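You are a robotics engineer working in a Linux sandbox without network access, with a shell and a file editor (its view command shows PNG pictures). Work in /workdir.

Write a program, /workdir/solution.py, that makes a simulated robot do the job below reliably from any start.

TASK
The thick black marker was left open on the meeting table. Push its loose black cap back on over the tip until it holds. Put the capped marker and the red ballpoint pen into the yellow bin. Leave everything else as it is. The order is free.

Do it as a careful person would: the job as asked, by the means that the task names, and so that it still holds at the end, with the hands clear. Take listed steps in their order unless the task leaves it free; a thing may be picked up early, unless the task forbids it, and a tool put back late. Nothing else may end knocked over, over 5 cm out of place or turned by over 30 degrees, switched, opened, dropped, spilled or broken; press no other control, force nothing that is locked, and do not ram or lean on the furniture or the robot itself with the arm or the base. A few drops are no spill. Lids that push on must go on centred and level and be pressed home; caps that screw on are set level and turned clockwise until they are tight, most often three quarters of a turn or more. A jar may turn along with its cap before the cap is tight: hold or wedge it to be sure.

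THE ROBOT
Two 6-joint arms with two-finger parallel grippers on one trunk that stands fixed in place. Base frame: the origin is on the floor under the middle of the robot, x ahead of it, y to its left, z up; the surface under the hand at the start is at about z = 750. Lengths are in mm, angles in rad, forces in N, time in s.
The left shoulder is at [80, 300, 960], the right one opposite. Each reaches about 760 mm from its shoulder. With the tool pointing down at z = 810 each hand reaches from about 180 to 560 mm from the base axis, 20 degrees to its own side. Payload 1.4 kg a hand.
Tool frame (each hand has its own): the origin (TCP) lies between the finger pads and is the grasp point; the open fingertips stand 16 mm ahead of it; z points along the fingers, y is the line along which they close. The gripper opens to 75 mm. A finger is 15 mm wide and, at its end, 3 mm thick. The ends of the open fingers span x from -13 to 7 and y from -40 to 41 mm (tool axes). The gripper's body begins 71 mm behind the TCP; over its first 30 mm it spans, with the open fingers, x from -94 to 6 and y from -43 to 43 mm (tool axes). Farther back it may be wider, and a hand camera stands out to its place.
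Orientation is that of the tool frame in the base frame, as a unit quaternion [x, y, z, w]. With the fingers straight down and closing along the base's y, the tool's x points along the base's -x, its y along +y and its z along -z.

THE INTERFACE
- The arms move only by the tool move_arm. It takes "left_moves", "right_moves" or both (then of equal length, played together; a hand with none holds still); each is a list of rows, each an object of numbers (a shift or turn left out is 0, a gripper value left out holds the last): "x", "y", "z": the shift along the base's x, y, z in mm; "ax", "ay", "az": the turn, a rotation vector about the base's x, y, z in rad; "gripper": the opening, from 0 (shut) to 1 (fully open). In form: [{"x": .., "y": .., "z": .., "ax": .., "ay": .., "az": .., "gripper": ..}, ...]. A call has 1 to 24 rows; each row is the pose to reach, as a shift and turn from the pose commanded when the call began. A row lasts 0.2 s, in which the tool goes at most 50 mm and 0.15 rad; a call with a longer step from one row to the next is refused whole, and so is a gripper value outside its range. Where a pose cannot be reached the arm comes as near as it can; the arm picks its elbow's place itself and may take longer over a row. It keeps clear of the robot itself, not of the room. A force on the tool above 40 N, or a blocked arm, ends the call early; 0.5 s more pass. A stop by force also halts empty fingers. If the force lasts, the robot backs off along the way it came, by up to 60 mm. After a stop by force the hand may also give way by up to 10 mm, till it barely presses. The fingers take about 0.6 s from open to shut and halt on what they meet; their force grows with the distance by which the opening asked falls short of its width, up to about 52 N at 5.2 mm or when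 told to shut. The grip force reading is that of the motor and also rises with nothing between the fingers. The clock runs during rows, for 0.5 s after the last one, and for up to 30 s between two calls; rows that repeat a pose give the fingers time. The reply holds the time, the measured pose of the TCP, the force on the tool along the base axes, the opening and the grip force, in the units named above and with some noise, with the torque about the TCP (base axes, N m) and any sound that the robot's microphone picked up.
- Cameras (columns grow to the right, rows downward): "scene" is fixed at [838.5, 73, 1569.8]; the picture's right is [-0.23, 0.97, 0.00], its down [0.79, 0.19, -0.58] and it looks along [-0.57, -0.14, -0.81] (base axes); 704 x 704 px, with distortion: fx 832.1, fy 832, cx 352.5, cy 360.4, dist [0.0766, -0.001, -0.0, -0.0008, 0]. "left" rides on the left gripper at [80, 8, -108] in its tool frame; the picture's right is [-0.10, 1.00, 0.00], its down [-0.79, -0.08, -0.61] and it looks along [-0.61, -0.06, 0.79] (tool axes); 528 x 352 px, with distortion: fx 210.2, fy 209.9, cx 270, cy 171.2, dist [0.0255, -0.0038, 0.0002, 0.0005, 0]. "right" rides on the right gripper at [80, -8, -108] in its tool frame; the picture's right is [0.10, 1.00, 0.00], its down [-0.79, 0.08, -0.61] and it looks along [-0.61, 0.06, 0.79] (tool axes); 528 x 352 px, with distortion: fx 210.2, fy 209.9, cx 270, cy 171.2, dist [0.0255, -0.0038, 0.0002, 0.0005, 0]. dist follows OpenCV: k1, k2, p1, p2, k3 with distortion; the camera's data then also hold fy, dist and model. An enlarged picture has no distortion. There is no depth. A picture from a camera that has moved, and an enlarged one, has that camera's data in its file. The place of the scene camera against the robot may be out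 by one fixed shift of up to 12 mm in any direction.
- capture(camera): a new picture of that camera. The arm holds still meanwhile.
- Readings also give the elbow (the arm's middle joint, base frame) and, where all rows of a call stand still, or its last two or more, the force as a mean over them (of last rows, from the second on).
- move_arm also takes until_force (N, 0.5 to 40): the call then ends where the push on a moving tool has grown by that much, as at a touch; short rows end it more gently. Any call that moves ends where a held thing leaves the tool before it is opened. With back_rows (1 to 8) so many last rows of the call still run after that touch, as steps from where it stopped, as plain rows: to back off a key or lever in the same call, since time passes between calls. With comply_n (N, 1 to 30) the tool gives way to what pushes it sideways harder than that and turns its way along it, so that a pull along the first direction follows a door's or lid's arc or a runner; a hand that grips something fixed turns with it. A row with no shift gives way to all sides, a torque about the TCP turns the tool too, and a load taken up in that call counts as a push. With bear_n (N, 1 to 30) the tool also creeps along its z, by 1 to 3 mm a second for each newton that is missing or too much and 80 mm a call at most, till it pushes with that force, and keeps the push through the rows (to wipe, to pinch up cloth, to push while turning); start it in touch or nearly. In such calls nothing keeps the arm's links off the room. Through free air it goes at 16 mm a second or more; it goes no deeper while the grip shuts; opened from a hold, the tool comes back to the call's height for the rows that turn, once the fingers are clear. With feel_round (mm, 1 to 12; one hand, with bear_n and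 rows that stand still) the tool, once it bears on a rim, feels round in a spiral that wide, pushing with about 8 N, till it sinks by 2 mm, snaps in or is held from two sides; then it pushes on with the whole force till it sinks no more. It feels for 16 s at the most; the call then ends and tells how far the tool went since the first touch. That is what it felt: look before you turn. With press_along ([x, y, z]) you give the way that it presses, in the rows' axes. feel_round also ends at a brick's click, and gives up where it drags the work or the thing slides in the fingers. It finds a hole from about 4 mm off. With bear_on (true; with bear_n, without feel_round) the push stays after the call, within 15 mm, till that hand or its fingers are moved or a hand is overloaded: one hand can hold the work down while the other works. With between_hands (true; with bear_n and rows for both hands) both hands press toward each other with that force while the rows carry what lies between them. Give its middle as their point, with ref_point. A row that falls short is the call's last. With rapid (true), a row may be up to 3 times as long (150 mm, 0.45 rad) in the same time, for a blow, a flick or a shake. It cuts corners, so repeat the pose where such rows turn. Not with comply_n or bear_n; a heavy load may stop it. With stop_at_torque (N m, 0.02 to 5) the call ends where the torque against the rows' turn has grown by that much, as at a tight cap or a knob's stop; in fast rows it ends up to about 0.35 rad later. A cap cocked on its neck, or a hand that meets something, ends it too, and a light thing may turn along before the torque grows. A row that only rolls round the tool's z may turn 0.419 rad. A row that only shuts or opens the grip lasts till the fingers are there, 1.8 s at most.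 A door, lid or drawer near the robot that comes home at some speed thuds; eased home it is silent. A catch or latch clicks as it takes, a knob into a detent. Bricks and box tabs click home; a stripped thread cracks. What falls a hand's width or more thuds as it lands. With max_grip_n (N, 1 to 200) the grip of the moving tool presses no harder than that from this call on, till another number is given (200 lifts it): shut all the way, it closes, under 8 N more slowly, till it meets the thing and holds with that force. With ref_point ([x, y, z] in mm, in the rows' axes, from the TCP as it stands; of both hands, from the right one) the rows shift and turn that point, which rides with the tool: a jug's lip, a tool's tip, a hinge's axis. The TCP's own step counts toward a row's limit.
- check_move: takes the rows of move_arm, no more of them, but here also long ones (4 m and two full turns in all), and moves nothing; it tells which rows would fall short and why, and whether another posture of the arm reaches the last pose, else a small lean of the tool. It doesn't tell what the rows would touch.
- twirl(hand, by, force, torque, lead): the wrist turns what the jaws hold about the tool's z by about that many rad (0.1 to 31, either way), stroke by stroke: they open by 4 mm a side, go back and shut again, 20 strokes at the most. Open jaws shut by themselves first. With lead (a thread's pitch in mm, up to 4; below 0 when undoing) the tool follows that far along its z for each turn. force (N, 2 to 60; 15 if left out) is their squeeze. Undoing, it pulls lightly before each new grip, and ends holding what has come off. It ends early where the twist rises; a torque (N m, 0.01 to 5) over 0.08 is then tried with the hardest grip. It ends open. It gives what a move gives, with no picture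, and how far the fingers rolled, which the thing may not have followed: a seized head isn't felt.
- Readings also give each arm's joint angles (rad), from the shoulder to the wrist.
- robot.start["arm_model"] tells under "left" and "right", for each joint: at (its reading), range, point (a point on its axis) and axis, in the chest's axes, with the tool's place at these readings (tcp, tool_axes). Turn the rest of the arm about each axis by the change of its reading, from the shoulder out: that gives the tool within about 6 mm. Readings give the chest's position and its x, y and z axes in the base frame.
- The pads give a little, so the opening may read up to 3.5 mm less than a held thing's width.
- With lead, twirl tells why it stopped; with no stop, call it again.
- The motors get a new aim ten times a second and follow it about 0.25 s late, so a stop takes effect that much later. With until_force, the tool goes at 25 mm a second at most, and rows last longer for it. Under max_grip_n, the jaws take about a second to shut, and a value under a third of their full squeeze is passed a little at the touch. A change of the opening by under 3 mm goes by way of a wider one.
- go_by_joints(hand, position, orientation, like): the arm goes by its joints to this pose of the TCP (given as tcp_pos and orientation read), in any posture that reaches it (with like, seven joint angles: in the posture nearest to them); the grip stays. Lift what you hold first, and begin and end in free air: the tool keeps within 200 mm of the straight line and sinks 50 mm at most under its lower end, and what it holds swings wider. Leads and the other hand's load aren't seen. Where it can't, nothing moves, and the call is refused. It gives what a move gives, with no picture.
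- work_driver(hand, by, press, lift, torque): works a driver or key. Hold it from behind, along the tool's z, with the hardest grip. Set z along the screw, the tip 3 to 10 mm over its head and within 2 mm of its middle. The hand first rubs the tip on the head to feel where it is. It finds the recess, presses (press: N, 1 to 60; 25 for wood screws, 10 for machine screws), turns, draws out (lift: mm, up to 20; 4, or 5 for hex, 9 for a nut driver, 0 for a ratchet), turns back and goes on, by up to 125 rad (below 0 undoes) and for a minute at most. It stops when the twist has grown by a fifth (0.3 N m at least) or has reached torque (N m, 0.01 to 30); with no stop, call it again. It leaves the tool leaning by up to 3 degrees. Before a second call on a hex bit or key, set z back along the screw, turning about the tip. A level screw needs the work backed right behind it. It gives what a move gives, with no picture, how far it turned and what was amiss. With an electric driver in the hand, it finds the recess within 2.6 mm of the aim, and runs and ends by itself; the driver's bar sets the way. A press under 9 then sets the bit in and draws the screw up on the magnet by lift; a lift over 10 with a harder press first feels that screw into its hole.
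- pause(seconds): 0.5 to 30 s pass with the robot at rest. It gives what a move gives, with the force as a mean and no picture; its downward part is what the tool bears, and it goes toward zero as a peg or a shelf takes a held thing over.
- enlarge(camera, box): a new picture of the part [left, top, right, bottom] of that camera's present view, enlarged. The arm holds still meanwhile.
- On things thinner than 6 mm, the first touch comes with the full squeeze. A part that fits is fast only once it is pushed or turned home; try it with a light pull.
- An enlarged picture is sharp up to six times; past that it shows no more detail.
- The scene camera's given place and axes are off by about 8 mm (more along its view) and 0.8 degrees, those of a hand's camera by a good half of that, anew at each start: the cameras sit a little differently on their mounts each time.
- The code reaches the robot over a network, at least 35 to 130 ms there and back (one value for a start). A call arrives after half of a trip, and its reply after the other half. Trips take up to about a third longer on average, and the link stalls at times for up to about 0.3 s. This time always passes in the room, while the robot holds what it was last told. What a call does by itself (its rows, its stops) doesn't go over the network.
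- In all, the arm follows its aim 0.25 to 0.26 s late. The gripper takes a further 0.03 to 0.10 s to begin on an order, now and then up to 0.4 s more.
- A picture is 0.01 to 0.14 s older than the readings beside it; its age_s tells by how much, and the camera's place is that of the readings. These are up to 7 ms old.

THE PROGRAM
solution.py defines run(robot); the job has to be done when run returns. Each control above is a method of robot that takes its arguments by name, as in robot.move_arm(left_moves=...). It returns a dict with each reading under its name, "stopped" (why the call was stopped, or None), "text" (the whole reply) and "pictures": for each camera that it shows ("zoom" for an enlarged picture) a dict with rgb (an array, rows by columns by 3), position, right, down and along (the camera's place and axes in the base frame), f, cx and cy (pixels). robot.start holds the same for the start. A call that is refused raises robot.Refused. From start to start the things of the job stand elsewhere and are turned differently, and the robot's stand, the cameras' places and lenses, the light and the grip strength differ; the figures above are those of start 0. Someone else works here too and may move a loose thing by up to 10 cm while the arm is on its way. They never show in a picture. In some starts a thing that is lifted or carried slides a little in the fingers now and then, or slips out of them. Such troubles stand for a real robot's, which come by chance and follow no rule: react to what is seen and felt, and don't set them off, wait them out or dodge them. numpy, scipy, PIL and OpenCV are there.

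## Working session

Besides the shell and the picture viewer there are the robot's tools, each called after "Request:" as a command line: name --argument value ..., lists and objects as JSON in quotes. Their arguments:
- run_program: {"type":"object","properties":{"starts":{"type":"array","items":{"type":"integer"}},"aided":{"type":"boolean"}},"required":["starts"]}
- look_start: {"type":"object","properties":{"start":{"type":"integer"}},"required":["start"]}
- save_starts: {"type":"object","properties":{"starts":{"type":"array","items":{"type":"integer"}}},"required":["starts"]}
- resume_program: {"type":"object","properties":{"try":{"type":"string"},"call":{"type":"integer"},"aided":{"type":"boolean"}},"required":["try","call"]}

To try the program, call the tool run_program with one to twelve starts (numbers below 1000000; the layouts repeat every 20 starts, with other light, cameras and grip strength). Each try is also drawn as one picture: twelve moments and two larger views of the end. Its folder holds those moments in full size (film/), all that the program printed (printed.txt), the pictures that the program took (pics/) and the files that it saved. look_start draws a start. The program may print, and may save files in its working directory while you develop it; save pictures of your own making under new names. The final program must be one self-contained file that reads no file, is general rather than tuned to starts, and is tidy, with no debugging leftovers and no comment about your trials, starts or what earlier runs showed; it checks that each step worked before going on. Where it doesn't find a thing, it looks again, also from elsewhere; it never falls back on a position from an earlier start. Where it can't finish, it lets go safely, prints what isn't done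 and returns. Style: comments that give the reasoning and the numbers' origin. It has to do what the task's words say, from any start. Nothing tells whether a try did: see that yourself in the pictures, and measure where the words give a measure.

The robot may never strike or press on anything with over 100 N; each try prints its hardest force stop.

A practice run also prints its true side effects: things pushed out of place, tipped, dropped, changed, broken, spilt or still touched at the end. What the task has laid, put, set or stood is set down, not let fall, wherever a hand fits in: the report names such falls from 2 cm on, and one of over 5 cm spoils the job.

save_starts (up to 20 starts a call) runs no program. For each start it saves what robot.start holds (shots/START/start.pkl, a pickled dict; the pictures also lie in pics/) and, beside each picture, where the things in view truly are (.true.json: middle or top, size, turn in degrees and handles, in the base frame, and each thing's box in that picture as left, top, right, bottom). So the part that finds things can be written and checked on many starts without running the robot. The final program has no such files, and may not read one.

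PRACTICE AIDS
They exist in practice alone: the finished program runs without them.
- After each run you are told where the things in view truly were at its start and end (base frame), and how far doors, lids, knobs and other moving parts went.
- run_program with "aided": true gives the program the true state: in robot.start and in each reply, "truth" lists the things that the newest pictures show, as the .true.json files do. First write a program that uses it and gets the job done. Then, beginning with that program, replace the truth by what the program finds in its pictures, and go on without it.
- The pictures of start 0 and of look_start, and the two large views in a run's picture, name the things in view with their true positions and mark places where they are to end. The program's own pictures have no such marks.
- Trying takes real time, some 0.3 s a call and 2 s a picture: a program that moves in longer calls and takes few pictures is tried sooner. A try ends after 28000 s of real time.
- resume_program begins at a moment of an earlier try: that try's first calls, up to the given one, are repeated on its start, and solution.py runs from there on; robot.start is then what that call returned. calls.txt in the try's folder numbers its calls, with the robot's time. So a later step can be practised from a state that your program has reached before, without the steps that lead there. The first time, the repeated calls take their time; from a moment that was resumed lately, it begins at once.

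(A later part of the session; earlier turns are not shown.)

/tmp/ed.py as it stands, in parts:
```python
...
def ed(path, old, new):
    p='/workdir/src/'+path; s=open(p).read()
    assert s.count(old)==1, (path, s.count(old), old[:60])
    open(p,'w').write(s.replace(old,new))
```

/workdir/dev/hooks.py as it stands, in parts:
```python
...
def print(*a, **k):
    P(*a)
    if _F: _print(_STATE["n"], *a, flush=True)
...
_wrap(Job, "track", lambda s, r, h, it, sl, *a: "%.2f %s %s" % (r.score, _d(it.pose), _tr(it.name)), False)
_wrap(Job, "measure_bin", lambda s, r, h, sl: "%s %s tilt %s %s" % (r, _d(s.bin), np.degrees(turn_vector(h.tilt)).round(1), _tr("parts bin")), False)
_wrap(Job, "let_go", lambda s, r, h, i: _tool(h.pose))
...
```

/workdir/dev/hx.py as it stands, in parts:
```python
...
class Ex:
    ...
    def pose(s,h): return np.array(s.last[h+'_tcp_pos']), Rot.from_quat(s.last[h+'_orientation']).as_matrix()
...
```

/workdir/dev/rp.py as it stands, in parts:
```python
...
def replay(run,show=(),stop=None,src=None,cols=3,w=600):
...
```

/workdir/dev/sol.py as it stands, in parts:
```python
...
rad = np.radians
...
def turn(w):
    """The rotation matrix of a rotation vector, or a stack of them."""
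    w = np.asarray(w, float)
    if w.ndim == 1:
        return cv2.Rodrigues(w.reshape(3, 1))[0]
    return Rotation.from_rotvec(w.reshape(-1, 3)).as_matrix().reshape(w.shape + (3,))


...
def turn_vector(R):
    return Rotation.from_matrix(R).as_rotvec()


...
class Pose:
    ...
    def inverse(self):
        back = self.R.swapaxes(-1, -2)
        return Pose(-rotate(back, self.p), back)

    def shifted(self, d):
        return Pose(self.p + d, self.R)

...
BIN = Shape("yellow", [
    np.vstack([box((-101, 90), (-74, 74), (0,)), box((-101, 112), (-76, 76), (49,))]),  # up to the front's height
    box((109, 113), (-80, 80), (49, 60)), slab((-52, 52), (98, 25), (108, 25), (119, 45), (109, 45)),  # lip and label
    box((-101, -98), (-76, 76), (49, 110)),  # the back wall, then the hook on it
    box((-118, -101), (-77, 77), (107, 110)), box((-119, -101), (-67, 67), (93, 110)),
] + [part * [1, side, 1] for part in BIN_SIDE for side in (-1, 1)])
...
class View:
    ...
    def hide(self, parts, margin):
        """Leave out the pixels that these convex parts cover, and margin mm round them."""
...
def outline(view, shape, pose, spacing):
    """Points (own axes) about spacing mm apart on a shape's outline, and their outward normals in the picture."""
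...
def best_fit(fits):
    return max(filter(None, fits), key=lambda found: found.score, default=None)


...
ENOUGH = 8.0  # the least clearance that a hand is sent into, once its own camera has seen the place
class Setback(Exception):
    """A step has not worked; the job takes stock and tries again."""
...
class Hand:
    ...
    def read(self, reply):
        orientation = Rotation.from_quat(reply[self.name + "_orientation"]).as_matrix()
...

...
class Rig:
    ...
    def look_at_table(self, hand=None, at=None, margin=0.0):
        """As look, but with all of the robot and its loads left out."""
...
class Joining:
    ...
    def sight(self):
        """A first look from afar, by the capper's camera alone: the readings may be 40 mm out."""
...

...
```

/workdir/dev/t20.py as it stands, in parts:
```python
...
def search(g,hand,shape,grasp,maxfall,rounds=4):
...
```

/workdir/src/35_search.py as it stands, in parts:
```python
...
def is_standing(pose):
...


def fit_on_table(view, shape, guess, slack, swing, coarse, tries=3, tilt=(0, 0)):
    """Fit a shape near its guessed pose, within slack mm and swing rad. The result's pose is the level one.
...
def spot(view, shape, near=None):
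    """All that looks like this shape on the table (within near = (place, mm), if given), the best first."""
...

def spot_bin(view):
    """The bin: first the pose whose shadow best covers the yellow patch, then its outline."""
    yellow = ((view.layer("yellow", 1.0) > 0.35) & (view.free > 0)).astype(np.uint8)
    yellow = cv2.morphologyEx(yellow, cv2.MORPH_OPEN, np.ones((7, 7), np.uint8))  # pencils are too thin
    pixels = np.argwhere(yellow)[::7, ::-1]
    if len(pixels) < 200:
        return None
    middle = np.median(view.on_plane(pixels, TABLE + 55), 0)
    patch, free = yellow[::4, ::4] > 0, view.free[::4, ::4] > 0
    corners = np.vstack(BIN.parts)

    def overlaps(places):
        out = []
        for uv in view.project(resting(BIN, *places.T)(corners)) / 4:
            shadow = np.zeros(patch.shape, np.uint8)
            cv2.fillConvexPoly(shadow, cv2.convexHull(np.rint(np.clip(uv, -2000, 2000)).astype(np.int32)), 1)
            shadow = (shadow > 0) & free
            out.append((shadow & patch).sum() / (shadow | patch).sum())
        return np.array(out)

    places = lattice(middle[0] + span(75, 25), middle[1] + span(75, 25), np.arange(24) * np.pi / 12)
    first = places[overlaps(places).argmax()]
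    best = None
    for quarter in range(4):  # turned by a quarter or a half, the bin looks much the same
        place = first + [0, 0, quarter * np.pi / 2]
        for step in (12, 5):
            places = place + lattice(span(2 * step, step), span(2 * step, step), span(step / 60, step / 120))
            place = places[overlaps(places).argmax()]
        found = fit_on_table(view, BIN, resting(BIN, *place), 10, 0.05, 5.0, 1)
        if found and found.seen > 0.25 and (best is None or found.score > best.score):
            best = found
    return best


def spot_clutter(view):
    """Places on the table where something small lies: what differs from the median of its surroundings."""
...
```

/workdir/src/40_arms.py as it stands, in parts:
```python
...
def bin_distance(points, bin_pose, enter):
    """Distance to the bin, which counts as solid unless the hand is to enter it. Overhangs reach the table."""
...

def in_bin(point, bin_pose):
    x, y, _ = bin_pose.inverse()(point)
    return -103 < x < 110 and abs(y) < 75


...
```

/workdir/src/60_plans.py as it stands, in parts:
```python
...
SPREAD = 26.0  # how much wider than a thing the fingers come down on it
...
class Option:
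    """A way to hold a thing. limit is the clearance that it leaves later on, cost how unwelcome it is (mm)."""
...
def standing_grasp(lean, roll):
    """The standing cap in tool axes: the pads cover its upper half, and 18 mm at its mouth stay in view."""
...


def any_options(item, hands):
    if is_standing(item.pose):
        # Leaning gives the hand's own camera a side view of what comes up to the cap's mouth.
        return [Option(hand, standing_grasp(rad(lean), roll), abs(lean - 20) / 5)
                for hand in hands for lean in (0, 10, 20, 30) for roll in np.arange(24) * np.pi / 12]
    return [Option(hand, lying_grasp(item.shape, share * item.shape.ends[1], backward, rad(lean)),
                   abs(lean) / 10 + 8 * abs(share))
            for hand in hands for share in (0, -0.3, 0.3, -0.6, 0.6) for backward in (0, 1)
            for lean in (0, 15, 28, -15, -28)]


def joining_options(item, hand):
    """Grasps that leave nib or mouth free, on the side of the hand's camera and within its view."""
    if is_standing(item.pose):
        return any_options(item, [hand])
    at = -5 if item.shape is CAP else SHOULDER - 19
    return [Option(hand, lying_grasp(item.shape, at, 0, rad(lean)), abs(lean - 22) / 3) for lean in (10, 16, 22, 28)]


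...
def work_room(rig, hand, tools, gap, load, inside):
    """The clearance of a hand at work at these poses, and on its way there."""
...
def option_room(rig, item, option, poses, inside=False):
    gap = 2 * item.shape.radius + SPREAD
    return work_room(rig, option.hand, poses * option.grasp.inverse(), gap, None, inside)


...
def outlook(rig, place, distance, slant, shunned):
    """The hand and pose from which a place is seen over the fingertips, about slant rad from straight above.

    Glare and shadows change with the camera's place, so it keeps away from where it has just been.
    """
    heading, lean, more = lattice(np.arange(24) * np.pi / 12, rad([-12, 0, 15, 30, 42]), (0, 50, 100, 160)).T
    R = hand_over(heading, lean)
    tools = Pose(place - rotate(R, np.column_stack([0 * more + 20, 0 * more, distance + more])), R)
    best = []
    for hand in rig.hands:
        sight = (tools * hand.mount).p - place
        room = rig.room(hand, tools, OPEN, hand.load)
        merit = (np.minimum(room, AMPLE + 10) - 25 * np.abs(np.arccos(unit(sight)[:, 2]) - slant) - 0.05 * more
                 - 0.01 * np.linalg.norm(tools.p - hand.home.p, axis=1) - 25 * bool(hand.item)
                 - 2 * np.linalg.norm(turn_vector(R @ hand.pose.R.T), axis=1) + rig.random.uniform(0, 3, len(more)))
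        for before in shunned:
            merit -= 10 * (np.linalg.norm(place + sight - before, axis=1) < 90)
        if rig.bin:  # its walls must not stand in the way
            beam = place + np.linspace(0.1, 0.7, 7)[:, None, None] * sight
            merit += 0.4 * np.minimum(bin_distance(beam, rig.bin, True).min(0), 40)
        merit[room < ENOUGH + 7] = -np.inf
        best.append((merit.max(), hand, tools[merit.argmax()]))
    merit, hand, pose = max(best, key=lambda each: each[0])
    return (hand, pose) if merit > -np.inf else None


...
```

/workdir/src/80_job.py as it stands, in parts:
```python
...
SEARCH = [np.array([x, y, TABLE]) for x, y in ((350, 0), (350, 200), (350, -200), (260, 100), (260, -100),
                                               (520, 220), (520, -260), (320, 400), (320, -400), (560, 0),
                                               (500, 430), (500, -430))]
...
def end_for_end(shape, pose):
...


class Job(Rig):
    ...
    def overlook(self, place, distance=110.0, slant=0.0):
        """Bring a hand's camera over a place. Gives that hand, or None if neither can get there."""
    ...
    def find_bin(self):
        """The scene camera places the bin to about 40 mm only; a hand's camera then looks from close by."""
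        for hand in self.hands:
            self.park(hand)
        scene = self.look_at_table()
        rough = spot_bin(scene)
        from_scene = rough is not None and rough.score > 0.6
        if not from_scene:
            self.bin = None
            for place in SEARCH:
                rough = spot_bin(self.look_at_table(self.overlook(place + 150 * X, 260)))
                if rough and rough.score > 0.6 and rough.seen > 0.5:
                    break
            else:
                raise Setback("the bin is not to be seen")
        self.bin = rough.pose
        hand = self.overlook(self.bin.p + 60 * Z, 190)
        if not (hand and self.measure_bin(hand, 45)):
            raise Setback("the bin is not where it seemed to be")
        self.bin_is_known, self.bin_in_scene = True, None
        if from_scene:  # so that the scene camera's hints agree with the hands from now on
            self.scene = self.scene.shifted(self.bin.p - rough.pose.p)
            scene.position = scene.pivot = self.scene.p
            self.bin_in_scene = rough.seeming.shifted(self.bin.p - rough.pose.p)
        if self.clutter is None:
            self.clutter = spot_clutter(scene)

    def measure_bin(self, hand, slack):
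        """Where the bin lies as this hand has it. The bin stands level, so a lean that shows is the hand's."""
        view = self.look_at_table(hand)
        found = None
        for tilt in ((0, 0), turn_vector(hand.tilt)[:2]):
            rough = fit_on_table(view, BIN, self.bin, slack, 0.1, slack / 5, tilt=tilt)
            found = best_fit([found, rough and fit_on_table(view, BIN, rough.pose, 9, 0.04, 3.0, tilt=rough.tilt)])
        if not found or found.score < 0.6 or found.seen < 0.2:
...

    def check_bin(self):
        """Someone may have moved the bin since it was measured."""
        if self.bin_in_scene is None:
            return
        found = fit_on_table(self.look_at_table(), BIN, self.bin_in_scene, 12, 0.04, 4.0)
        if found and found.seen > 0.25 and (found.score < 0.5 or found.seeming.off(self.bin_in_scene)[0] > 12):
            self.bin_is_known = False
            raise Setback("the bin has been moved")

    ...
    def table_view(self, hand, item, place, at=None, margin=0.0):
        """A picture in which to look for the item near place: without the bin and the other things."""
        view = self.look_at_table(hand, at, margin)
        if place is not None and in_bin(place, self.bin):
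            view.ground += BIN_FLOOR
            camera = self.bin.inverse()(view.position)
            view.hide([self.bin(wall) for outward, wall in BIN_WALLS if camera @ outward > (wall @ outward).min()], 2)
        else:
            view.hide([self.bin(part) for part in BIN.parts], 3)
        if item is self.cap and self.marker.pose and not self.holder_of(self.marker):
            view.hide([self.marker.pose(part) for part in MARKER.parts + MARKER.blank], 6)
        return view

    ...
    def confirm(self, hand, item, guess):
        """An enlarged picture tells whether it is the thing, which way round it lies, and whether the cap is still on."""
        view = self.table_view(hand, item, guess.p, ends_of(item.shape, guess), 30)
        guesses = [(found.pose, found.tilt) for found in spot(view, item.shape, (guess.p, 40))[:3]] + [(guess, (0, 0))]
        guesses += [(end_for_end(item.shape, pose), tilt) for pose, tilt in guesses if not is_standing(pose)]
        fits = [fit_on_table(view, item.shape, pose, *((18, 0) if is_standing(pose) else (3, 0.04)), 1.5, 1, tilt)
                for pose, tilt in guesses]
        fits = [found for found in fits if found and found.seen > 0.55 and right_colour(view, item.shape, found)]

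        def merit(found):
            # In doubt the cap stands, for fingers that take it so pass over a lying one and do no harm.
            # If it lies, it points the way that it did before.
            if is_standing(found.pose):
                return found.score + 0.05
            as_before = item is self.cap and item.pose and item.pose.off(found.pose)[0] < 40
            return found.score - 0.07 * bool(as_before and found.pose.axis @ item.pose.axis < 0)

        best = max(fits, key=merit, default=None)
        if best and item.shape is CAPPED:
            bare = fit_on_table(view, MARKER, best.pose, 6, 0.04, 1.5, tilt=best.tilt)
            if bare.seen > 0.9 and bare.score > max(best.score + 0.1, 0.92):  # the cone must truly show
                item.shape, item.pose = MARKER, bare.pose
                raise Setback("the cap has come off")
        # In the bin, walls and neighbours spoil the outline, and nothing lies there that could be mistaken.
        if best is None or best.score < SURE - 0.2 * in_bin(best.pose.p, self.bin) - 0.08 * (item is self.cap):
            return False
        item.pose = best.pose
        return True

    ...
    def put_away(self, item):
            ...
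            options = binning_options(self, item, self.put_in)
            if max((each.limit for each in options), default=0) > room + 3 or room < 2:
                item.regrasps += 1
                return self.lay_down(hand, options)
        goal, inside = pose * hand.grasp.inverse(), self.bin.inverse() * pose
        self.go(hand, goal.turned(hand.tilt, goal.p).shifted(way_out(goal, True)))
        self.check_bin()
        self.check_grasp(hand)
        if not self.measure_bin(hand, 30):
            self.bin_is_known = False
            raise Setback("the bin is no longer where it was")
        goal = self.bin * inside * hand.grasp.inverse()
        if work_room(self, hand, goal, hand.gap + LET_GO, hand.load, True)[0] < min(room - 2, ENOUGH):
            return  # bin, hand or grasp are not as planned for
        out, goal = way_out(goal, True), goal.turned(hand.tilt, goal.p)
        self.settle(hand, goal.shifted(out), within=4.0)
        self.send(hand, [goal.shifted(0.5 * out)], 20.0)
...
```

View /workdir/pics/a.png

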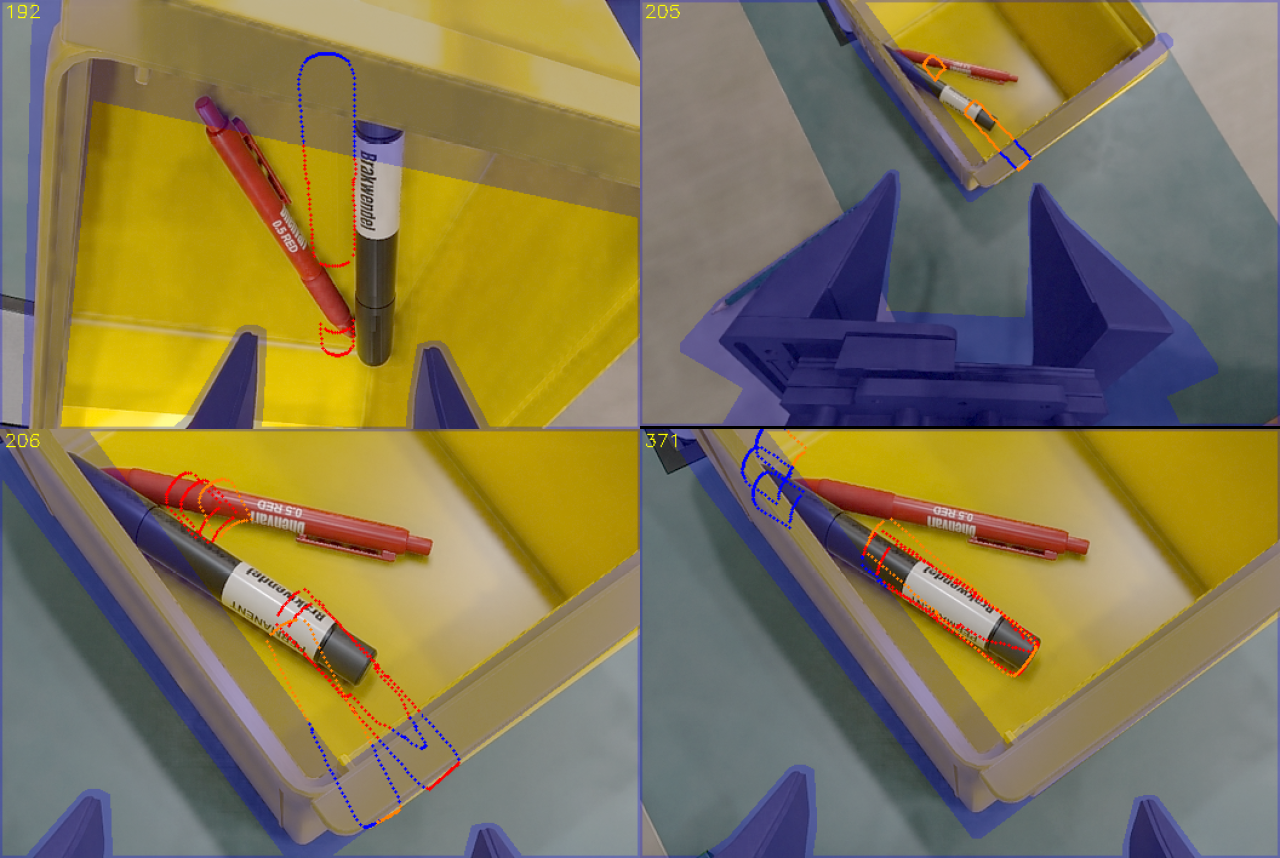

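```bash
cd /workdir && head -60 runs/025_start129/log.txt | cut -c1-170; cd dev; python rp.py 025_start129 1 3 4 5 w=640 cols=2 >/dev/null 2>&1
```

```text
  0    0.0 find_bin
  1    0.0         fit_on_table yellow (0, 0) 0.81/0.69 [496.3 -32.1 750.5] hd-87 el0 v [ 3.6 -2.1  0.5  1.6 -0.2  0. ]
  1    0.0         fit_on_table yellow (0, 0) 0.47/0.73 [475.7 -31.3 750.0] hd2 el0 v [-12.   -1.3   0.    4.1  -0.    0.3]
  1    0.0         fit_on_table yellow (0, 0) 0.82/0.64 [494.9 8.6 750.2] hd92 el0 v [ 2.2 -0.4  0.2  1.6 -0.   0. ]
  1    0.0         fit_on_table yellow (0, 0) 0.50/0.68 [460.9 -32.3 750.0] hd-177 el0 v [-9.8 -2.3  0.  -1.7 -0.   0.2]
  1    0.0 overlook [495.   9. 810.] 190.0
  2    5.5   -> travel left [494.9 120.3 964.5] hd-89 lean29 off 0.7
  3    5.5         fit_on_table yellow (0, 0) 0.73/0.48 [492.2 -22.8 750.6] hd93 el0 v [ -2.6 -31.4   0.4   0.9  -2.1  -0.1]
  3    5.5         fit_on_table yellow (0, 0) 0.73/0.48 [491.7 -20.9 750.1] hd93 el0 v [-0.6  1.9 -0.5 -0.2 -2.7 -0.2]
  3    5.5         fit_on_table yellow (0, 0) 0.73/0.48 [492.2 -22.8 750.6] hd93 el0 v [ -2.6 -31.4   0.4   0.9  -2.1  -0.1]
  3    5.5         fit_on_table yellow (0, 0) 0.73/0.48 [491.7 -20.9 750.1] hd93 el0 v [-0.6  1.9 -0.5 -0.2 -2.7 -0.2]
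  3    5.5   -> measure_bin True [491.7 -20.9 750.1] hd93 el0 tilt [-2.7 -0.2  0. ] 
  3    5.5   -> find_bin [491.7 -20.9 750.1] hd93 el0 
  3    5.5 put_away pen
  3    5.5 find pen
  4   11.2   -> travel left [397.6 303.5 884.6] hd-179 lean0 off 1.8
  5   11.2         fit_on_table yellow (0, 0) 0.77/0.73 [485.6 -17.6 751.0] hd93 el0 v [-5.2  3.9  0.7  0.3 -0.1  0. ]
  6   11.2         spot red (-74, 65) 0.76/0.85 [375.7 -229.0 755.1] hd19 el0 v [-2.3 -1.5  0.1  1.6 -0.   0. ]
  6   11.2 overlook [ 376. -229.  755.]
  7   14.8   -> travel right [396.9 -270.2 856.6] hd120 lean15 off 2.7
  8   14.8         spot red (-74, 65) 0.89/1.00 [362.3 -190.5 754.3] hd-161 el0 v [-1.7  2.  -0.7  0.5 -0.3 -0.1]
  8   14.8         spot red (-74, 65) 0.52/0.74 [308.8 -208.4 754.7] hd-162 el0 v [ 4.3 -1.9 -0.3  5.3 -0.1 -0.3]
  8   14.8         spot red (-74, 65) 0.47/1.00 [408.3 -176.0 755.5] hd19 el0 v [-8.2 -4.5  0.5 -4.6  0.1  0.2]
  9   14.8         spot red (-74, 65) 0.94/1.00 [372.5 -187.7 755.2] hd18 el0 v [ 1.5  1.3  0.2  0.7 -0.3  0.4]
  9   14.8         fit_on_table red (-74, 65) 0.91/1.00 [372.9 -187.4 755.4] hd18 el0 v [ 0.4  0.3  0.2  0.  -0.4  0.6]
  9   14.8         fit_on_table red (-74, 65) 0.88/1.00 [362.3 -191.4 754.6] hd-161 el0 v [-0.1 -0.8  0.3 -0.2  0.1 -0.2]
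  9   14.8         fit_on_table red (-74, 65) 0.87/1.00 [363.4 -190.7 755.0] hd-161 el0 v [-0.6 -0.1 -0.2 -0.4 -0.2  0.3]
  9   14.8         fit_on_table red (-74, 65) 0.92/1.00 [371.8 -188.1 755.0] hd18 el0 v [ 1.  -0.4  0.7  0.1 -0.1  0.1]
  9   14.8   -> confirm True [371.8 -188.1 755.0] hd18 el0 
  9   14.8 pick pen right grasp [-37.5 0.0 22.2] hd180 el14 lim 20
 10   24.6   -> travel right [335.4 -199.6 821.3] hd-161 lean15 off 3.9
 11   24.6         fit_on_table yellow (0, 0) 0.74/0.73 [489.7 -20.4 750.4] hd92 el0 v [-1.1  1.2  0.1 -0.1 -0.  -0.1]
 12   24.6         fit_on_table red (-74, 65) 0.89/1.00 [374.5 -186.5 754.1] hd19 el0 v [ 2.7  1.5 -0.9  0.8 -0.5  1.5]
 12   24.6   -> track 0.89 [374.5 -186.5 754.1] hd19 el0 
 14   26.7         fit_on_table red (-74, 65) 0.88/1.00 [373.2 -188.5 755.3] hd19 el0 v [-1.3 -2.   1.2 -0.3 -0.6  1.8]
 14   26.7   -> track 0.88 [373.2 -188.5 755.3] hd19 el0 
 16   29.9   -> touch_down [333.7 -202.1 765.9] hd-160 lean15 vs goal [ 0.2  0.1 -1.1] F [-0.8, -0.2, 7.0]
 18   34.1   -> shut right 12.1
 20   35.9         fit_in_air red (-74, 65) 0.83/0.74 [371.5 -190.7 805.2] hd18 el-1 v [-0.5 -1.4 -0.7  0.1 -0.3]
 20   35.9         fit_in_air red (-74, 65) 0.85/0.74 [373.0 -190.1 803.9] hd18 el-1 v [ 1.1 -1.3 -2.4 -0.4 -0.3]
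 20   35.9   -> check_grasp right True grasp [-35.4 -1.6 22.7] hd-179 el17 held [371.5 -190.7 805.2] hd18 el-1 
 20   35.9 put_away pen
 20   35.9    place_in_bin right [2.3 -25.6 22.5] hd-4 el-9 room 20.0
 21   43.0   -> travel right [488.5 -69.2 924.1] hd-87 lean12 off 4.4
 22   43.0         fit_on_table yellow (0, 0) 0.63/0.47 [492.4 -29.8 749.7] hd94 el0 v [ 1.5 -8.3 -0.6  1.8  0.1  0. ]
 23   43.0         fit_in_air red (-74, 65) 0.81/0.74 [492.5 -30.8 906.3] hd89 el-9 v [ 0.4  0.  -0.5  0.   0.1]
 23   43.0         fit_in_air red (-74, 65) 0.82/0.75 [492.6 -29.3 904.7] hd89 el-8 v [ 2.1  0.1 -2.4 -0.7  0.1]
 23   43.0   -> check_grasp right True grasp [-35.6 -1.5 23.3] hd-179 el17 held [492.5 -30.8 906.3] hd89 el-9 
 24   43.0         fit_on_table yellow (0, 0) 0.69/0.66 [487.2 -23.7 748.3] hd92 el0 v [-4.5 -2.8 -1.7 -1.1  0.1 -0. ]
 24   43.0         fit_on_table yellow (0, 0) 0.69/0.67 [486.9 -23.6 748.3] hd92 el0 v [-0.2  0.  -0.   0.   0.1 -0.2]
 24   43.0         fit_on_table yellow (0, 0) 0.69/0.66 [487.2 -23.7 748.3] hd92 el0 v [-4.5 -2.8 -1.7 -1.1  0.1 -0. ]
 24   43.0         fit_on_table yellow (0, 0) 0.69/0.67 [486.9 -23.6 748.3] hd92 el0 v [-0.2  0.  -0.   0.   0.1 -0.2]
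 24   43.0   -> measure_bin True [486.9 -23.6 748.3] hd92 el0 tilt [ 0.1 -0.2  0. ] 
 29   52.3   -> touch_down [513.5 -54.6 785.5] hd-88 lean14 vs goal [ 6.1  4.  -3.3] F [-2.6, -2.0, 2.7]
 29   52.3 let_go right [-26. -18. 135.]
 30   53.9   -> grip right 25.9
 34   59.6   -> let_go [491.3 -70.8 923.0] hd-88 lean14
 34   59.6 put_away pen
 34   59.6 find pen
 35   59.6         spot red (-74, 65) 0.84/1.00 [515.7 -15.3 760.3] hd87 el0 v [ 1.2  5.7 -0.7 -2.5 -0.1  0. ]
```

View /workdir/pics/a.png

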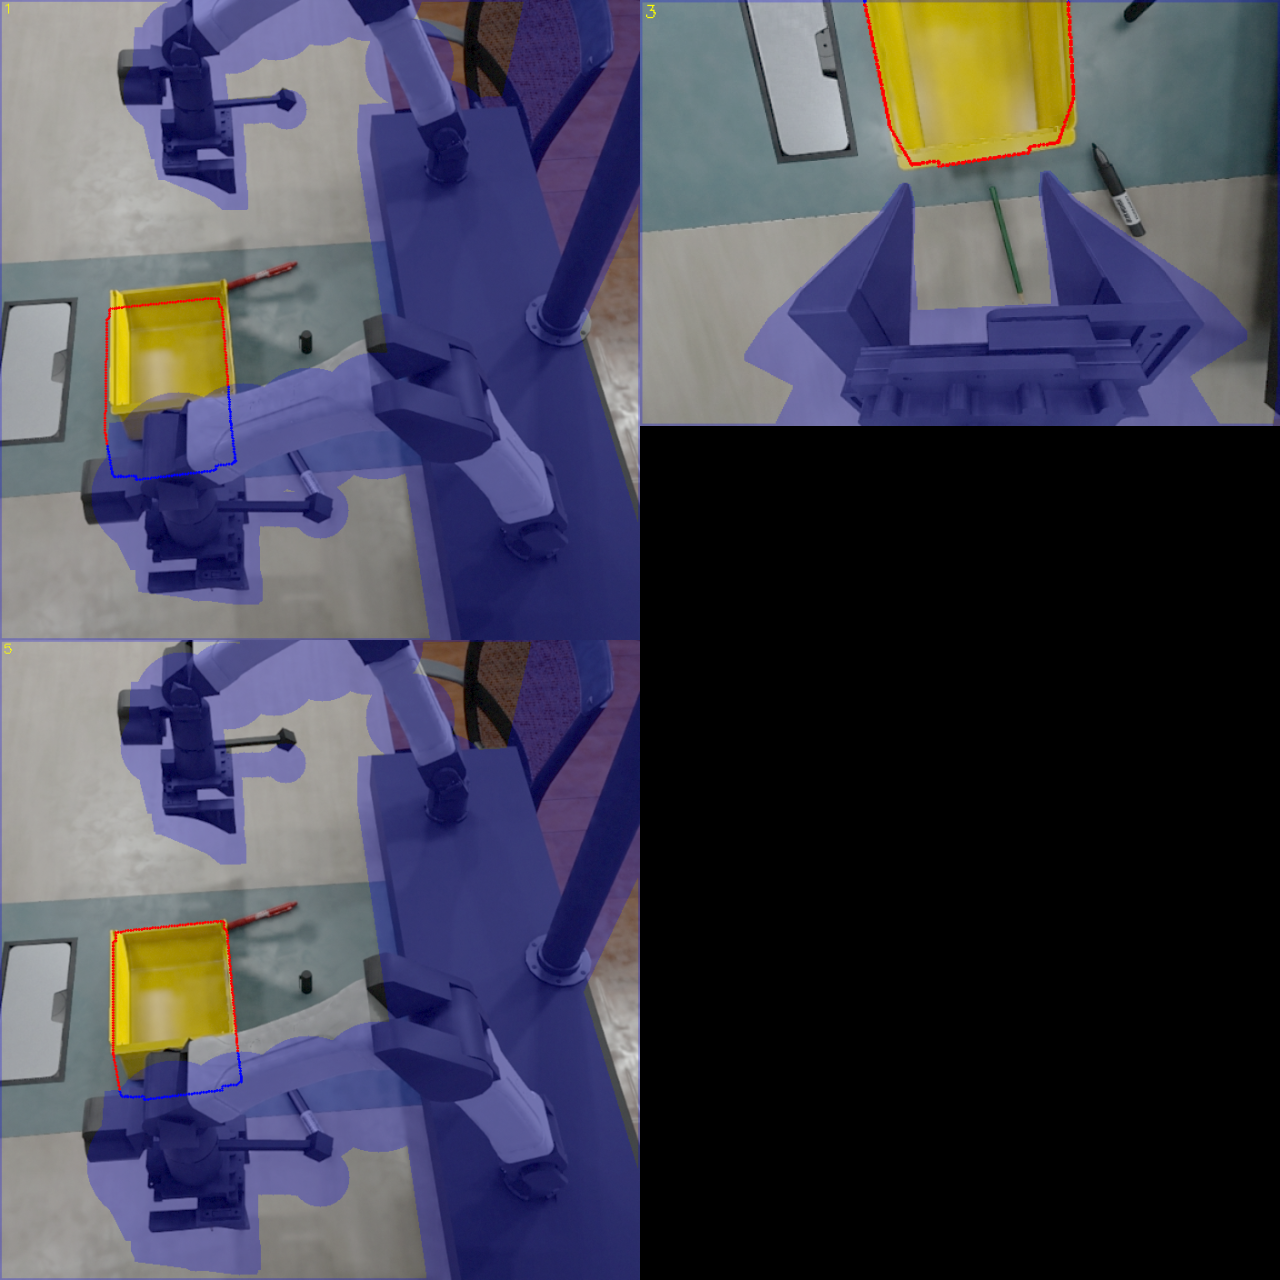

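```bash
cd /workdir && python - <<'EOF'
import glob,re,numpy as np
S=[]
for f in sorted(glob.glob('runs/02[1-5]*/log.txt')):
    L=open(f).read().splitlines()
    for i,l in enumerate(L):
        if '-> measure_bin' in l:
            sc=[tuple(map(float,re.search(r'(\d\.\d\d)/(\d\.\d\d)',x).groups())) for x in (L[i-1],L[i-3]) if 'yellow' in x and re.search(r'(\d\.\d\d)/(\d\.\d\d)',x)]
            if sc: S.append((max(sc),'True' in l,f.split('/')[1],l.split()[0]))
S.sort()
print(len(S))
for s in S[:28]: print(s)
print(np.percentile([s[0][0] for s in S],[10,25,50]),np.percentile([s[0][1] for s in S],[1,5,10,25,50]))
EOF
```

```text
143
((0.47, 0.78), False, '025_start155', '4')
((0.69, 0.67), True, '025_start129', '24')
((0.73, 0.48), True, '025_start129', '3')
((0.78, 0.68), True, '024_start119', '24')
((0.78, 0.72), True, '025_start139', '24')
((0.8, 0.9), True, '023_start107', '4')
((0.84, 0.58), True, '023_start100', '24')
((0.86, 0.59), True, '024_start120', '26')
((0.86, 0.72), True, '023_start108', '28')
((0.86, 0.75), True, '024_start115', '4')
((0.86, 0.81), True, '023_start106', '172')
((0.87, 0.53), True, '025_start136', '27')
((0.87, 0.69), True, '022_start47', '6')
((0.88, 0.62), True, '024_start119', '3')
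((0.88, 0.79), True, '024_start114', '4')
((0.88, 0.83), True, '024_start121', '26')
((0.89, 0.74), True, '023_start110', '4')
((0.89, 0.78), True, '025_start141', '29')
((0.89, 0.81), True, '025_start138', '4')
((0.9, 0.5), True, '023_start100', '144')
((0.9, 0.53), True, '021_start59', '22')
((0.9, 0.6), True, '024_start117', '148')
((0.9, 0.62), True, '024_start117', '24')
((0.9, 0.64), True, '024_start116', '4')
((0.9, 0.68), True, '021_start47', '6')
((0.9, 0.71), True, '025_start135', '4')
((0.9, 0.8), True, '025_start141', '33')
((0.9, 0.8), True, '025_start143', '4')
[0.88 0.92 0.96] [0.42  0.44  0.472 0.58  0.68 ]
```

```bash
cd /workdir && for r in 024_start119 025_start139 023_start107 023_start100 025_start129; do echo $r; grep -E "measure_bin|find_bin|Setback" runs/$r/log.txt | cut -c1-120; head -5 runs/$r/log.txt | cut -c1-110; done; cd dev;  python rp.py 024_start119 3 24 w=640 cols=2 >/dev/null 2>&1
```

```text
024_start119
  0    0.0 find_bin
  3    5.4   -> measure_bin True [487.8 52.6 747.2] hd-87 el0 tilt [0.3 0.6 0. ] 
  3    5.4   -> find_bin [487.8 52.6 747.2] hd-87 el0 
 24   44.4   -> measure_bin True [488.3 64.3 752.9] hd-87 el0 tilt [ 4.5 -0.8  0. ] 
136  222.9   -> measure_bin True [495.8 48.6 751.7] hd-87 el0 tilt [2.9 0.7 0. ] 
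140  226.7   -> measure_bin True [495.5 50.3 751.5] hd-87 el0 tilt [2.8 0.3 0. ] 
  0    0.0 find_bin
  1    0.0         fit_on_table yellow (0, 0) 0.89/1.00 [488.1 58.2 748.9] hd-86 el0 v [-5.9  3.2 -1.1 -2.  -0
  1    0.0         fit_on_table yellow (0, 0) 0.15/1.00 [500.0 42.6 750.1] hd21 el0 v [  5.9 -10.4   0.1   5.2
  1    0.0         fit_on_table yellow (0, 0) 0.50/1.00 [485.6 54.5 748.4] hd93 el0 v [-8.5 -5.5 -1.6  3.6 -0.
  1    0.0         fit_on_table yellow (0, 0) 0.27/1.00 [477.1 63.8 749.9] hd-163 el0 v [-4.9  3.8 -0.1 -0.1  
025_start139
  0    0.0 find_bin
  3    5.5   -> measure_bin True [486.9 48.3 744.0] hd-88 el0 tilt [0.2 0.4 0. ] 
  3    5.5   -> find_bin [486.9 48.3 744.0] hd-88 el0 
 24   43.2   -> measure_bin True [488.8 63.4 753.5] hd-87 el0 tilt [ 4.3 -0.8  0. ] 
143  223.9   -> measure_bin True [497.9 49.9 751.6] hd-88 el0 tilt [2.8 1.5 0. ] 
147  226.6   -> measure_bin True [498.0 49.3 751.4] hd-88 el0 tilt [2.7 1.6 0. ] 
  0    0.0 find_bin
  1    0.0         fit_on_table yellow (0, 0) 0.92/1.00 [481.0 42.3 747.4] hd-86 el0 v [ 6.   2.3 -2.6  0.3 -0
  1    0.0         fit_on_table yellow (0, 0) 0.10/1.00 [466.1 37.1 749.6] hd20 el0 v [ 1.1 -0.9 -0.4  4.6 -0.
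  1    0.0         fit_on_table yellow (0, 0) 0.58/1.00 [478.7 43.2 747.4] hd93 el0 v [ 3.7 -6.8 -2.6  0.3 -0.
  1    0.0         fit_on_table yellow (0, 0) 0.10/1.00 [460.8 23.7 750.1] hd170 el0 v [-2.2 -9.3  0.1  2.3 -0
023_start107
  0    0.0 find_bin
  4   10.5   -> measure_bin True [540.1 3.8 748.4] hd0 el0 tilt [2.1 3.1 0. ] 
  4   10.5   -> find_bin [540.1 3.8 748.4] hd0 el0 
 26   56.2   -> measure_bin True [541.6 -2.0 756.4] hd0 el0 tilt [ 2.5 -0.8  0. ] 
168  303.0   -> measure_bin True [544.4 -4.7 755.8] hd0 el0 tilt [ 3.1 -0.6  0. ] 
  0    0.0 find_bin
  1    0.0         fit_on_table yellow (0, 0) 0.90/0.90 [547.9 -9.0 752.2] hd0 el0 v [ 4.   2.6  2.2 -0.2  0.1
  1    0.0         fit_on_table yellow (0, 0) 0.16/1.00 [534.8 -22.9 750.2] hd108 el0 v [-9.1 -9.3  0.2  2.1 -
  1    0.0         fit_on_table yellow (0, 0) 0.52/0.87 [543.5 -6.1 751.9] hd179 el0 v [11.6  5.5  1.9 -2.8 -0
  1    0.0         fit_on_table yellow (0, 0) 0.25/1.00 [541.6 -23.1 750.3] hd-71 el0 v [-7.3 -4.5  0.3  7.3 -
023_start100
  0    0.0 find_bin
  3    5.8   -> measure_bin True [564.1 6.9 753.7] hd-98 el0 tilt [ 1.9 -1.4  0. ] 
  3    5.8   -> find_bin [564.1 6.9 753.7] hd-98 el0 
 24   47.5   -> measure_bin True [560.3 9.0 753.3] hd-98 el0 tilt [ 1.6 -2.4  0. ] 
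144  259.1   -> measure_bin True [558.4 6.8 752.7] hd-98 el0 tilt [ 1.5 -3.3  0. ] 
  0    0.0 find_bin
  1    0.0         fit_on_table yellow (0, 0) 0.85/1.00 [548.3 8.9 752.6] hd-97 el0 v [ 5.3 -4.   2.6  0.6  0.
  1    0.0         fit_on_table yellow (0, 0) 0.18/0.98 [551.7 5.3 749.4] hd20 el0 v [ 8.7 -2.6 -0.6  3.9 -0. 
  1    0.0         fit_on_table yellow (0, 0) 0.56/1.00 [547.3 -0.3 751.5] hd82 el0 v [  4.3 -20.3   1.5   0.6
  1    0.0         fit_on_table yellow (0, 0) 0.23/1.00 [534.9 26.1 751.2] hd-169 el0 v [ 3.9  8.1  1.2 -5.4  
025_start129
  0    0.0 find_bin
  3    5.5   -> measure_bin True [491.7 -20.9 750.1] hd93 el0 tilt [-2.7 -0.2  0. ] 
  3    5.5   -> find_bin [491.7 -20.9 750.1] hd93 el0 
 24   43.0   -> measure_bin True [486.9 -23.6 748.3] hd92 el0 tilt [ 0.1 -0.2  0. ] 
137  219.0 Setback: the bin has been moved.
137  219.0 find_bin
142  230.2   -> measure_bin True [492.9 -23.6 749.8] hd-87 el0 tilt [0.4 0.9 0. ] 
142  230.2   -> find_bin [492.9 -23.6 749.8] hd-87 el0 
174  296.9   -> measure_bin True [489.9 -23.5 748.4] hd-87 el0 tilt [0.9 1.6 0. ] 
  0    0.0 find_bin
  1    0.0         fit_on_table yellow (0, 0) 0.81/0.69 [496.3 -32.1 750.5] hd-87 el0 v [ 3.6 -2.1  0.5  1.6 -
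  1    0.0         fit_on_table yellow (0, 0) 0.47/0.73 [475.7 -31.3 750.0] hd2 el0 v [-12.   -1.3   0.    4.1
  1    0.0         fit_on_table yellow (0, 0) 0.82/0.64 [494.9 8.6 750.2] hd92 el0 v [ 2.2 -0.4  0.2  1.6 -0. 
  1    0.0         fit_on_table yellow (0, 0) 0.50/0.68 [460.9 -32.3 750.0] hd-177 el0 v [-9.8 -2.3  0.  -1.7 
```

View /workdir/pics/a.png

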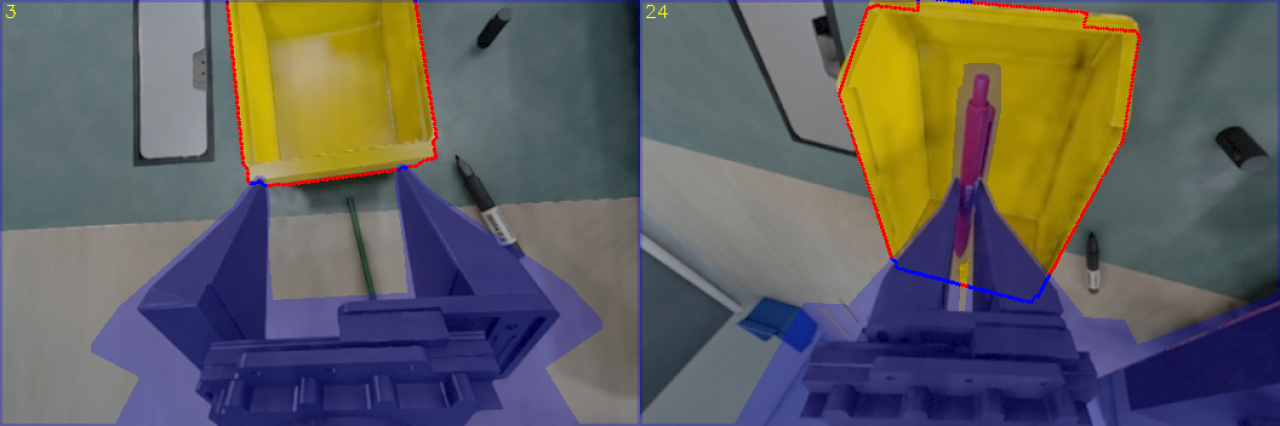

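```bash
cd /workdir && cp -r src /tmp/src_before_ctx5 && cat /tmp/ed.py && python - <<'EOF'
import sys; sys.path.insert(0,'/tmp')
from ed import ed
ed('35_search.py','''def spot_bin(view):
    """The bin: first the pose whose shadow best covers the yellow patch, then its outline."""''','''def fit_bin(view, guess, slack, tilt=(0, 0)):
    rough = fit_on_table(view, BIN, guess, slack, 0.1, slack / 5, tilt=tilt)
    found = rough and fit_on_table(view, BIN, rough.pose, 9, 0.04, 3.0, tilt=rough.tilt)
    return found if found and found.score > 0.6 and found.seen > 0.2 else None


def spot_bin(view, seen):
    """The poses that the bin may have, the best first: those whose shadow covers the yellow patch are fitted."""''')
ed('35_search.py','''    if len(pixels) < 200:
        return None
''','''    if len(pixels) < 200:
        return []
''')
ed('35_search.py','''    best = None
    for quarter in range(4):''','''    fits = []
    for quarter in range(4):''')
ed('35_search.py','''        if found and found.seen > 0.25 and (best is None or found.score > best.score):
            best = found
    return best
''','''        if found and found.seen > seen and found.score > 0.6:
            fits.append(found)
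    return [found.pose for found in sorted(fits, key=lambda found: -found.score)]
''')
s=open('/workdir/src/80_job.py').read()
a=s.index('        scene = self.look_at_table()\n        rough = spot_bin(scene)'); b=s.index('    def check_bin(self):')
s=s[:a]+'''        scene = self.look_at_table()
        self.bin, guesses = None, spot_bin(scene, 0.25)
        for place in SEARCH:
            guesses = guesses or spot_bin(self.look_at_table(self.overlook(place + 150 * X, 260)), 0.5)
        if not guesses:
            raise Setback("the bin is not to be seen")
        self.bin = guesses[0]
        hand = self.overlook(self.bin.p + 60 * Z, 190)
        # With one end hidden by an arm, the bin could be either way round.
        if not (hand and self.measure_bin(hand, guesses + [end_for_end(BIN, self.bin)], 45)):
            raise Setback("the bin is not where it seemed to be")
        self.bin_is_known, self.bin_in_scene = True, None
        found = fit_bin(scene, self.bin, 45)
        if found:  # so that the scene camera's hints agree with the hands from now on
            self.scene = self.scene.shifted(self.bin.p - found.pose.p)
            scene.position = scene.pivot = self.scene.p
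            self.bin_in_scene = found.seeming.shifted(self.bin.p - found.pose.p)
        if self.clutter is None:
            self.clutter = spot_clutter(scene)

    def measure_bin(self, hand, guesses, slack):
        """Where the bin lies as this hand has it. The bin stands level, so a lean that shows is the hand's."""
        view = self.look_at_table(hand)
        found = best_fit(fit_bin(view, guess, slack, tilt)
                         for guess in guesses for tilt in {(0, 0), tuple(turn_vector(hand.tilt)[:2])})
        if found:
            self.bin, hand.tilt = found.pose, turn((*found.tilt, 0))
        return found is not None

'''+s[b:]
open('/workdir/src/80_job.py','w').write(s)
ed('80_job.py','if not self.measure_bin(hand, 30):','if not self.measure_bin(hand, [self.bin], 30):')
ed('80_job.py','''        else:
            view.hide([self.bin(part) for part in BIN.parts], 3)
''','''        elif at is None or sight_room(self.bin, at, view.position).min() < ENOUGH:  # else it is only a backdrop
            view.hide([self.bin(part) for part in BIN.parts], 3)
''')
ed('80_job.py','''        guesses = [(found.pose, found.tilt) for found in spot(view, item.shape, (guess.p, 40))[:3]] + [(guess, (0, 0))]
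''','''        near = spot(view, item.shape, (guess.p, 40))[:3]
        if not is_standing(guess):  # it may have rolled on to where a wall hides too much of it to be spotted
            near.append(fit_on_table(view, item.shape, guess, 24, 0.25, 3.0))
        guesses = [(found.pose, found.tilt) for found in near if found] + [(guess, (0, 0))]
''')
ed('40_arms.py','''def in_bin(point, bin_pose):''','''def sight_room(bin_pose, place, camera):
    """How far the line of sight from a camera to a place stays from the bin's walls."""
    return bin_distance(place + np.multiply.outer(np.linspace(0.1, 0.8, 8), camera - place), bin_pose, True).min(0)


def in_bin(point, bin_pose):''')
ed('60_plans.py','''        if rig.bin:  # its walls must not stand in the way
            beam = place + np.linspace(0.1, 0.7, 7)[:, None, None] * sight
            merit += 0.4 * np.minimum(bin_distance(beam, rig.bin, True).min(0), 40)
''','''        if rig.bin:
            merit += 0.4 * np.minimum(sight_room(rig.bin, place, place + sight), 40)
''')
ed('60_plans.py','''    gap = 2 * item.shape.radius + SPREAD
    return work_room(rig, option.hand, poses * option.grasp.inverse(), gap, None, inside)
''','''    """The clearance that an option leaves the hand, and its camera's line of sight."""
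    tools = poses * option.grasp.inverse()
    room = work_room(rig, option.hand, tools, 2 * item.shape.radius + SPREAD, None, inside)
    return room if inside else np.minimum(room, sight_room(rig.bin, poses.p, (tools * option.hand.mount).p))
''')
ed('60_plans.py','''def any_options(item, hands):
    if is_standing(item.pose):
        # Leaning gives the hand's own camera a side view of what comes up to the cap's mouth.
        return [Option(hand, standing_grasp(rad(lean), roll), abs(lean - 20) / 5)
                for hand in hands for lean in (0, 10, 20, 30) for roll in np.arange(24) * np.pi / 12]
''','''def standing_options(hands, leans):
    """A lean of about 20 degrees gives the hand's own camera a side view of what comes up to the cap's mouth."""
    return [Option(hand, standing_grasp(rad(lean), roll), abs(lean - 20) / 5 + 0.3 * max(lean - 30, 0))
            for hand in hands for lean in leans for roll in np.arange(24) * np.pi / 12]


def any_options(item, hands):
    if is_standing(item.pose):
        return standing_options(hands, (-30, -15, 0, 15, 30, 45))
''')
ed('60_plans.py','''        return any_options(item, [hand])
''','''        return standing_options([hand], (0, 10, 20, 30, 45))
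''')
EOF
sed -i 's/lambda s, r, h, sl: "%s %s tilt/lambda s, r, h, gs, sl: "%s %s tilt/' dev/hooks.py; bash dev/build.sh; cat dev/e6.py | head -60
```

```text
import sys
def ed(path, old, new):
    p='/workdir/src/'+path; s=open(p).read()
    assert s.count(old)==1, (path, s.count(old), old[:60])
    open(p,'w').write(s.replace(old,new))
def _experiment(robot):
    job = Job(robot)
    rnd = np.random.default_rng(int(abs(robot.start["pictures"]["scene"]["position"][0]) * 10) + _SEED)
    kinds = ["pen", "marker", "cap", "capped"]
    kind = lambda item: "capped" if item.shape is CAPPED else item.name
    moved = set(rnd.choice(kinds, 2, replace=False)); drops = {k: int(rnd.integers(0, 2)) for k in ["cap", rnd.choice(["pen", "marker", "capped"])]}
    print("FAULTS moved", moved, "drops", drops)
    find, check = job.find, job.check_grasp
    def find2(item):
        find(item)
        if kind(item) in moved and not in_bin(item.pose.p, job.bin):
            moved.discard(kind(item))
            for _ in range(50):
                d = level(np.array(rnd.uniform(0, 6.28))) * rnd.uniform(40, 100)
                if bin_distance(item.pose.p + d, job.bin, False) > 70 and (item.pose.p + d)[0] > 270: break
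            item.pose = item.pose.turned(turn(rnd.uniform(-.4, .4) * Z), item.pose.p).shifted(d)
            print("INJECT move", item.name, d.round())
    def check2(hand):
        k = kind(hand.item)
        if k in drops:
            drops[k] -= 1
            if drops[k] < 0:
                del drops[k]; print("INJECT drop", k, hand.pose.p.round())
                robot.move_arm(**{hand.name + "_moves": [{"gripper": 0.45}] * 3})
                job.move(hand, [{"gripper": 0.0}] * 3)
        return check(hand)
    job.find, job.check_grasp = find2, check2
    job.work()
_MAX = 520; _SEED = 0
```

```bash
cd /workdir/dev && python - <<'EOF' 2>&1 | cut -c1-150
import rp
rp.replay('025_start129',stop=5,src='new')
EOF
python - <<'EOF' 2>&1 | cut -c1-150 | grep -E "^19[0-9]|pick|Setback|END" | tail -32
import rp
rp.replay('025_start141',stop=193,src='new')
EOF
python - <<'EOF' 2>&1 | cut -c1-150 | grep -E "pick|Setback|END|lay_down" | tail
import rp
rp.replay('025_start155',stop=97,src='new')
EOF
```

```text
  0    0.0 find_bin
  1    0.0         fit_on_table yellow (0, 0) 0.81/0.69 [496.3 -32.1 750.5] hd-87 el0 v [ 3.6 -2.1  0.5  1.6 -0.2  0. ]
  1    0.0         fit_on_table yellow (0, 0) 0.47/0.73 [475.7 -31.3 750.0] hd2 el0 v [-12.   -1.3   0.    4.1  -0.    0.3]
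  1    0.0         fit_on_table yellow (0, 0) 0.82/0.64 [494.9 8.6 750.2] hd92 el0 v [ 2.2 -0.4  0.2  1.6 -0.   0. ]
  1    0.0         fit_on_table yellow (0, 0) 0.50/0.68 [460.9 -32.3 750.0] hd-177 el0 v [-9.8 -2.3  0.  -1.7 -0.   0.2]
  1    0.0 overlook [495.   9. 810.] 190.0
  2    5.5   -> travel left [494.9 120.3 964.5] hd-89 lean29 off 0.7
  3    5.5         fit_on_table yellow (0, 0) 0.73/0.48 [492.2 -22.8 750.6] hd93 el0 v [ -2.6 -31.4   0.4   0.9  -2.1  -0.1]
  3    5.5         fit_on_table yellow (0, 0) 0.73/0.48 [491.7 -20.9 750.1] hd93 el0 v [-0.6  1.9 -0.5 -0.2 -2.7 -0.2]
  3    5.5         fit_on_table yellow (0, 0) 0.97/0.53 [492.0 -22.6 750.9] hd-86 el0 v [-4.3  9.5  0.4  0.9 -2.1 -0.1]
  3    5.5         fit_on_table yellow (0, 0) 0.97/0.53 [491.6 -21.6 750.3] hd-86 el0 v [-0.3  1.  -0.6  0.  -2.6 -0.2]
  3    5.5         fit_on_table yellow (0, 0) 0.97/0.53 [492.0 -22.5 750.8] hd-86 el0 v [ -2.9 -31.1   0.6   0.9  -2.2  -0.1]
  3    5.5         fit_on_table yellow (0, 0) 0.97/0.53 [491.7 -21.5 750.2] hd-86 el0 v [-0.4  1.  -0.6 -0.  -2.7 -0.2]
  3    5.5   -> measure_bin True [491.7 -21.5 750.2] hd-86 el0 tilt [-2.7 -0.2  0. ] 
  3    5.5         fit_on_table yellow (0, 0) 0.92/0.67 [492.0 -5.2 753.6] hd-87 el0 v [ 0.3 16.4  3.3 -1.1 -1.  -0. ]
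  3    5.5         fit_on_table yellow (0, 0) 0.93/0.67 [492.2 -0.3 754.5] hd-87 el0 v [ 0.2  4.9  0.9  0.  -1.2  0. ]
  3    5.5   -> find_bin [491.7 -21.5 750.2] hd-86 el0 
  3    5.5 put_away pen
  3    5.5 find pen
  4   11.2   -> travel left [397.6 303.5 884.6] hd-179 lean0 off 1.8
  5   11.2         fit_on_table yellow (0, 0) 0.92/0.73 [490.4 -34.6 765.7] hd-87 el1 v [-0.7  9.1  1.8  0.1 -0.3  0. ]
Traceback (most recent call last):
  File "sol", line 1926, in run
  File "sol", line 1835, in run
  File "sol", line 1822, in work
  File "sol", line 1807, in attempt
  File "sol", line 1798, in <lambda>
  File "sol", line 1886, in g
  File "sol", line 1716, in put_away
  File "sol", line 1886, in g
  File "sol", line 1574, in find
  File "sol", line 1562, in likely_places
  File "sol", line 1544, in table_view
  File "sol", line 1025, in look_at_table
  File "sol", line 1016, in look
  File "sol", line 1855, in call
  File "/workdir/dev/rp.py", line 33, in call
    if s.n>=len(s.rec.log) or s.n>s.stop: raise End('end of record')
                                          ^^^^^^^^^^^^^^^^^^^^^^^^^^
rp.End: end of record
  5   11.2 END real 2 cpu 2
 11   18.6 pick pen right grasp [-34.2 0.0 28.8] hd180 el25 lim 11
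 26   53.9 Setback: the right arm does not get where it is sent.
 26   53.9 END real 21 cpu 22
  4    8.1 Setback: the bin is not where it seemed to be.
 15   30.8 pick pen right grasp [-15.3 0.0 16.3] hd180 el14 lim 20
 45   78.2 pick marker left grasp [-1.7 0.0 9.1] hd180 el14 lim 99
 57   98.1 lay_down left .
 66  108.9 pick marker left grasp [-15.6 -0.0 4.3] hd0 el22 lim 99
 90  156.2 Setback: the right arm does not get where it is sent.
 91  161.4 Setback: the right arm does not get where it is sent.
 92  162.4 Setback: the right arm does not get where it is sent.
 92  162.4 END real 24 cpu 28
```

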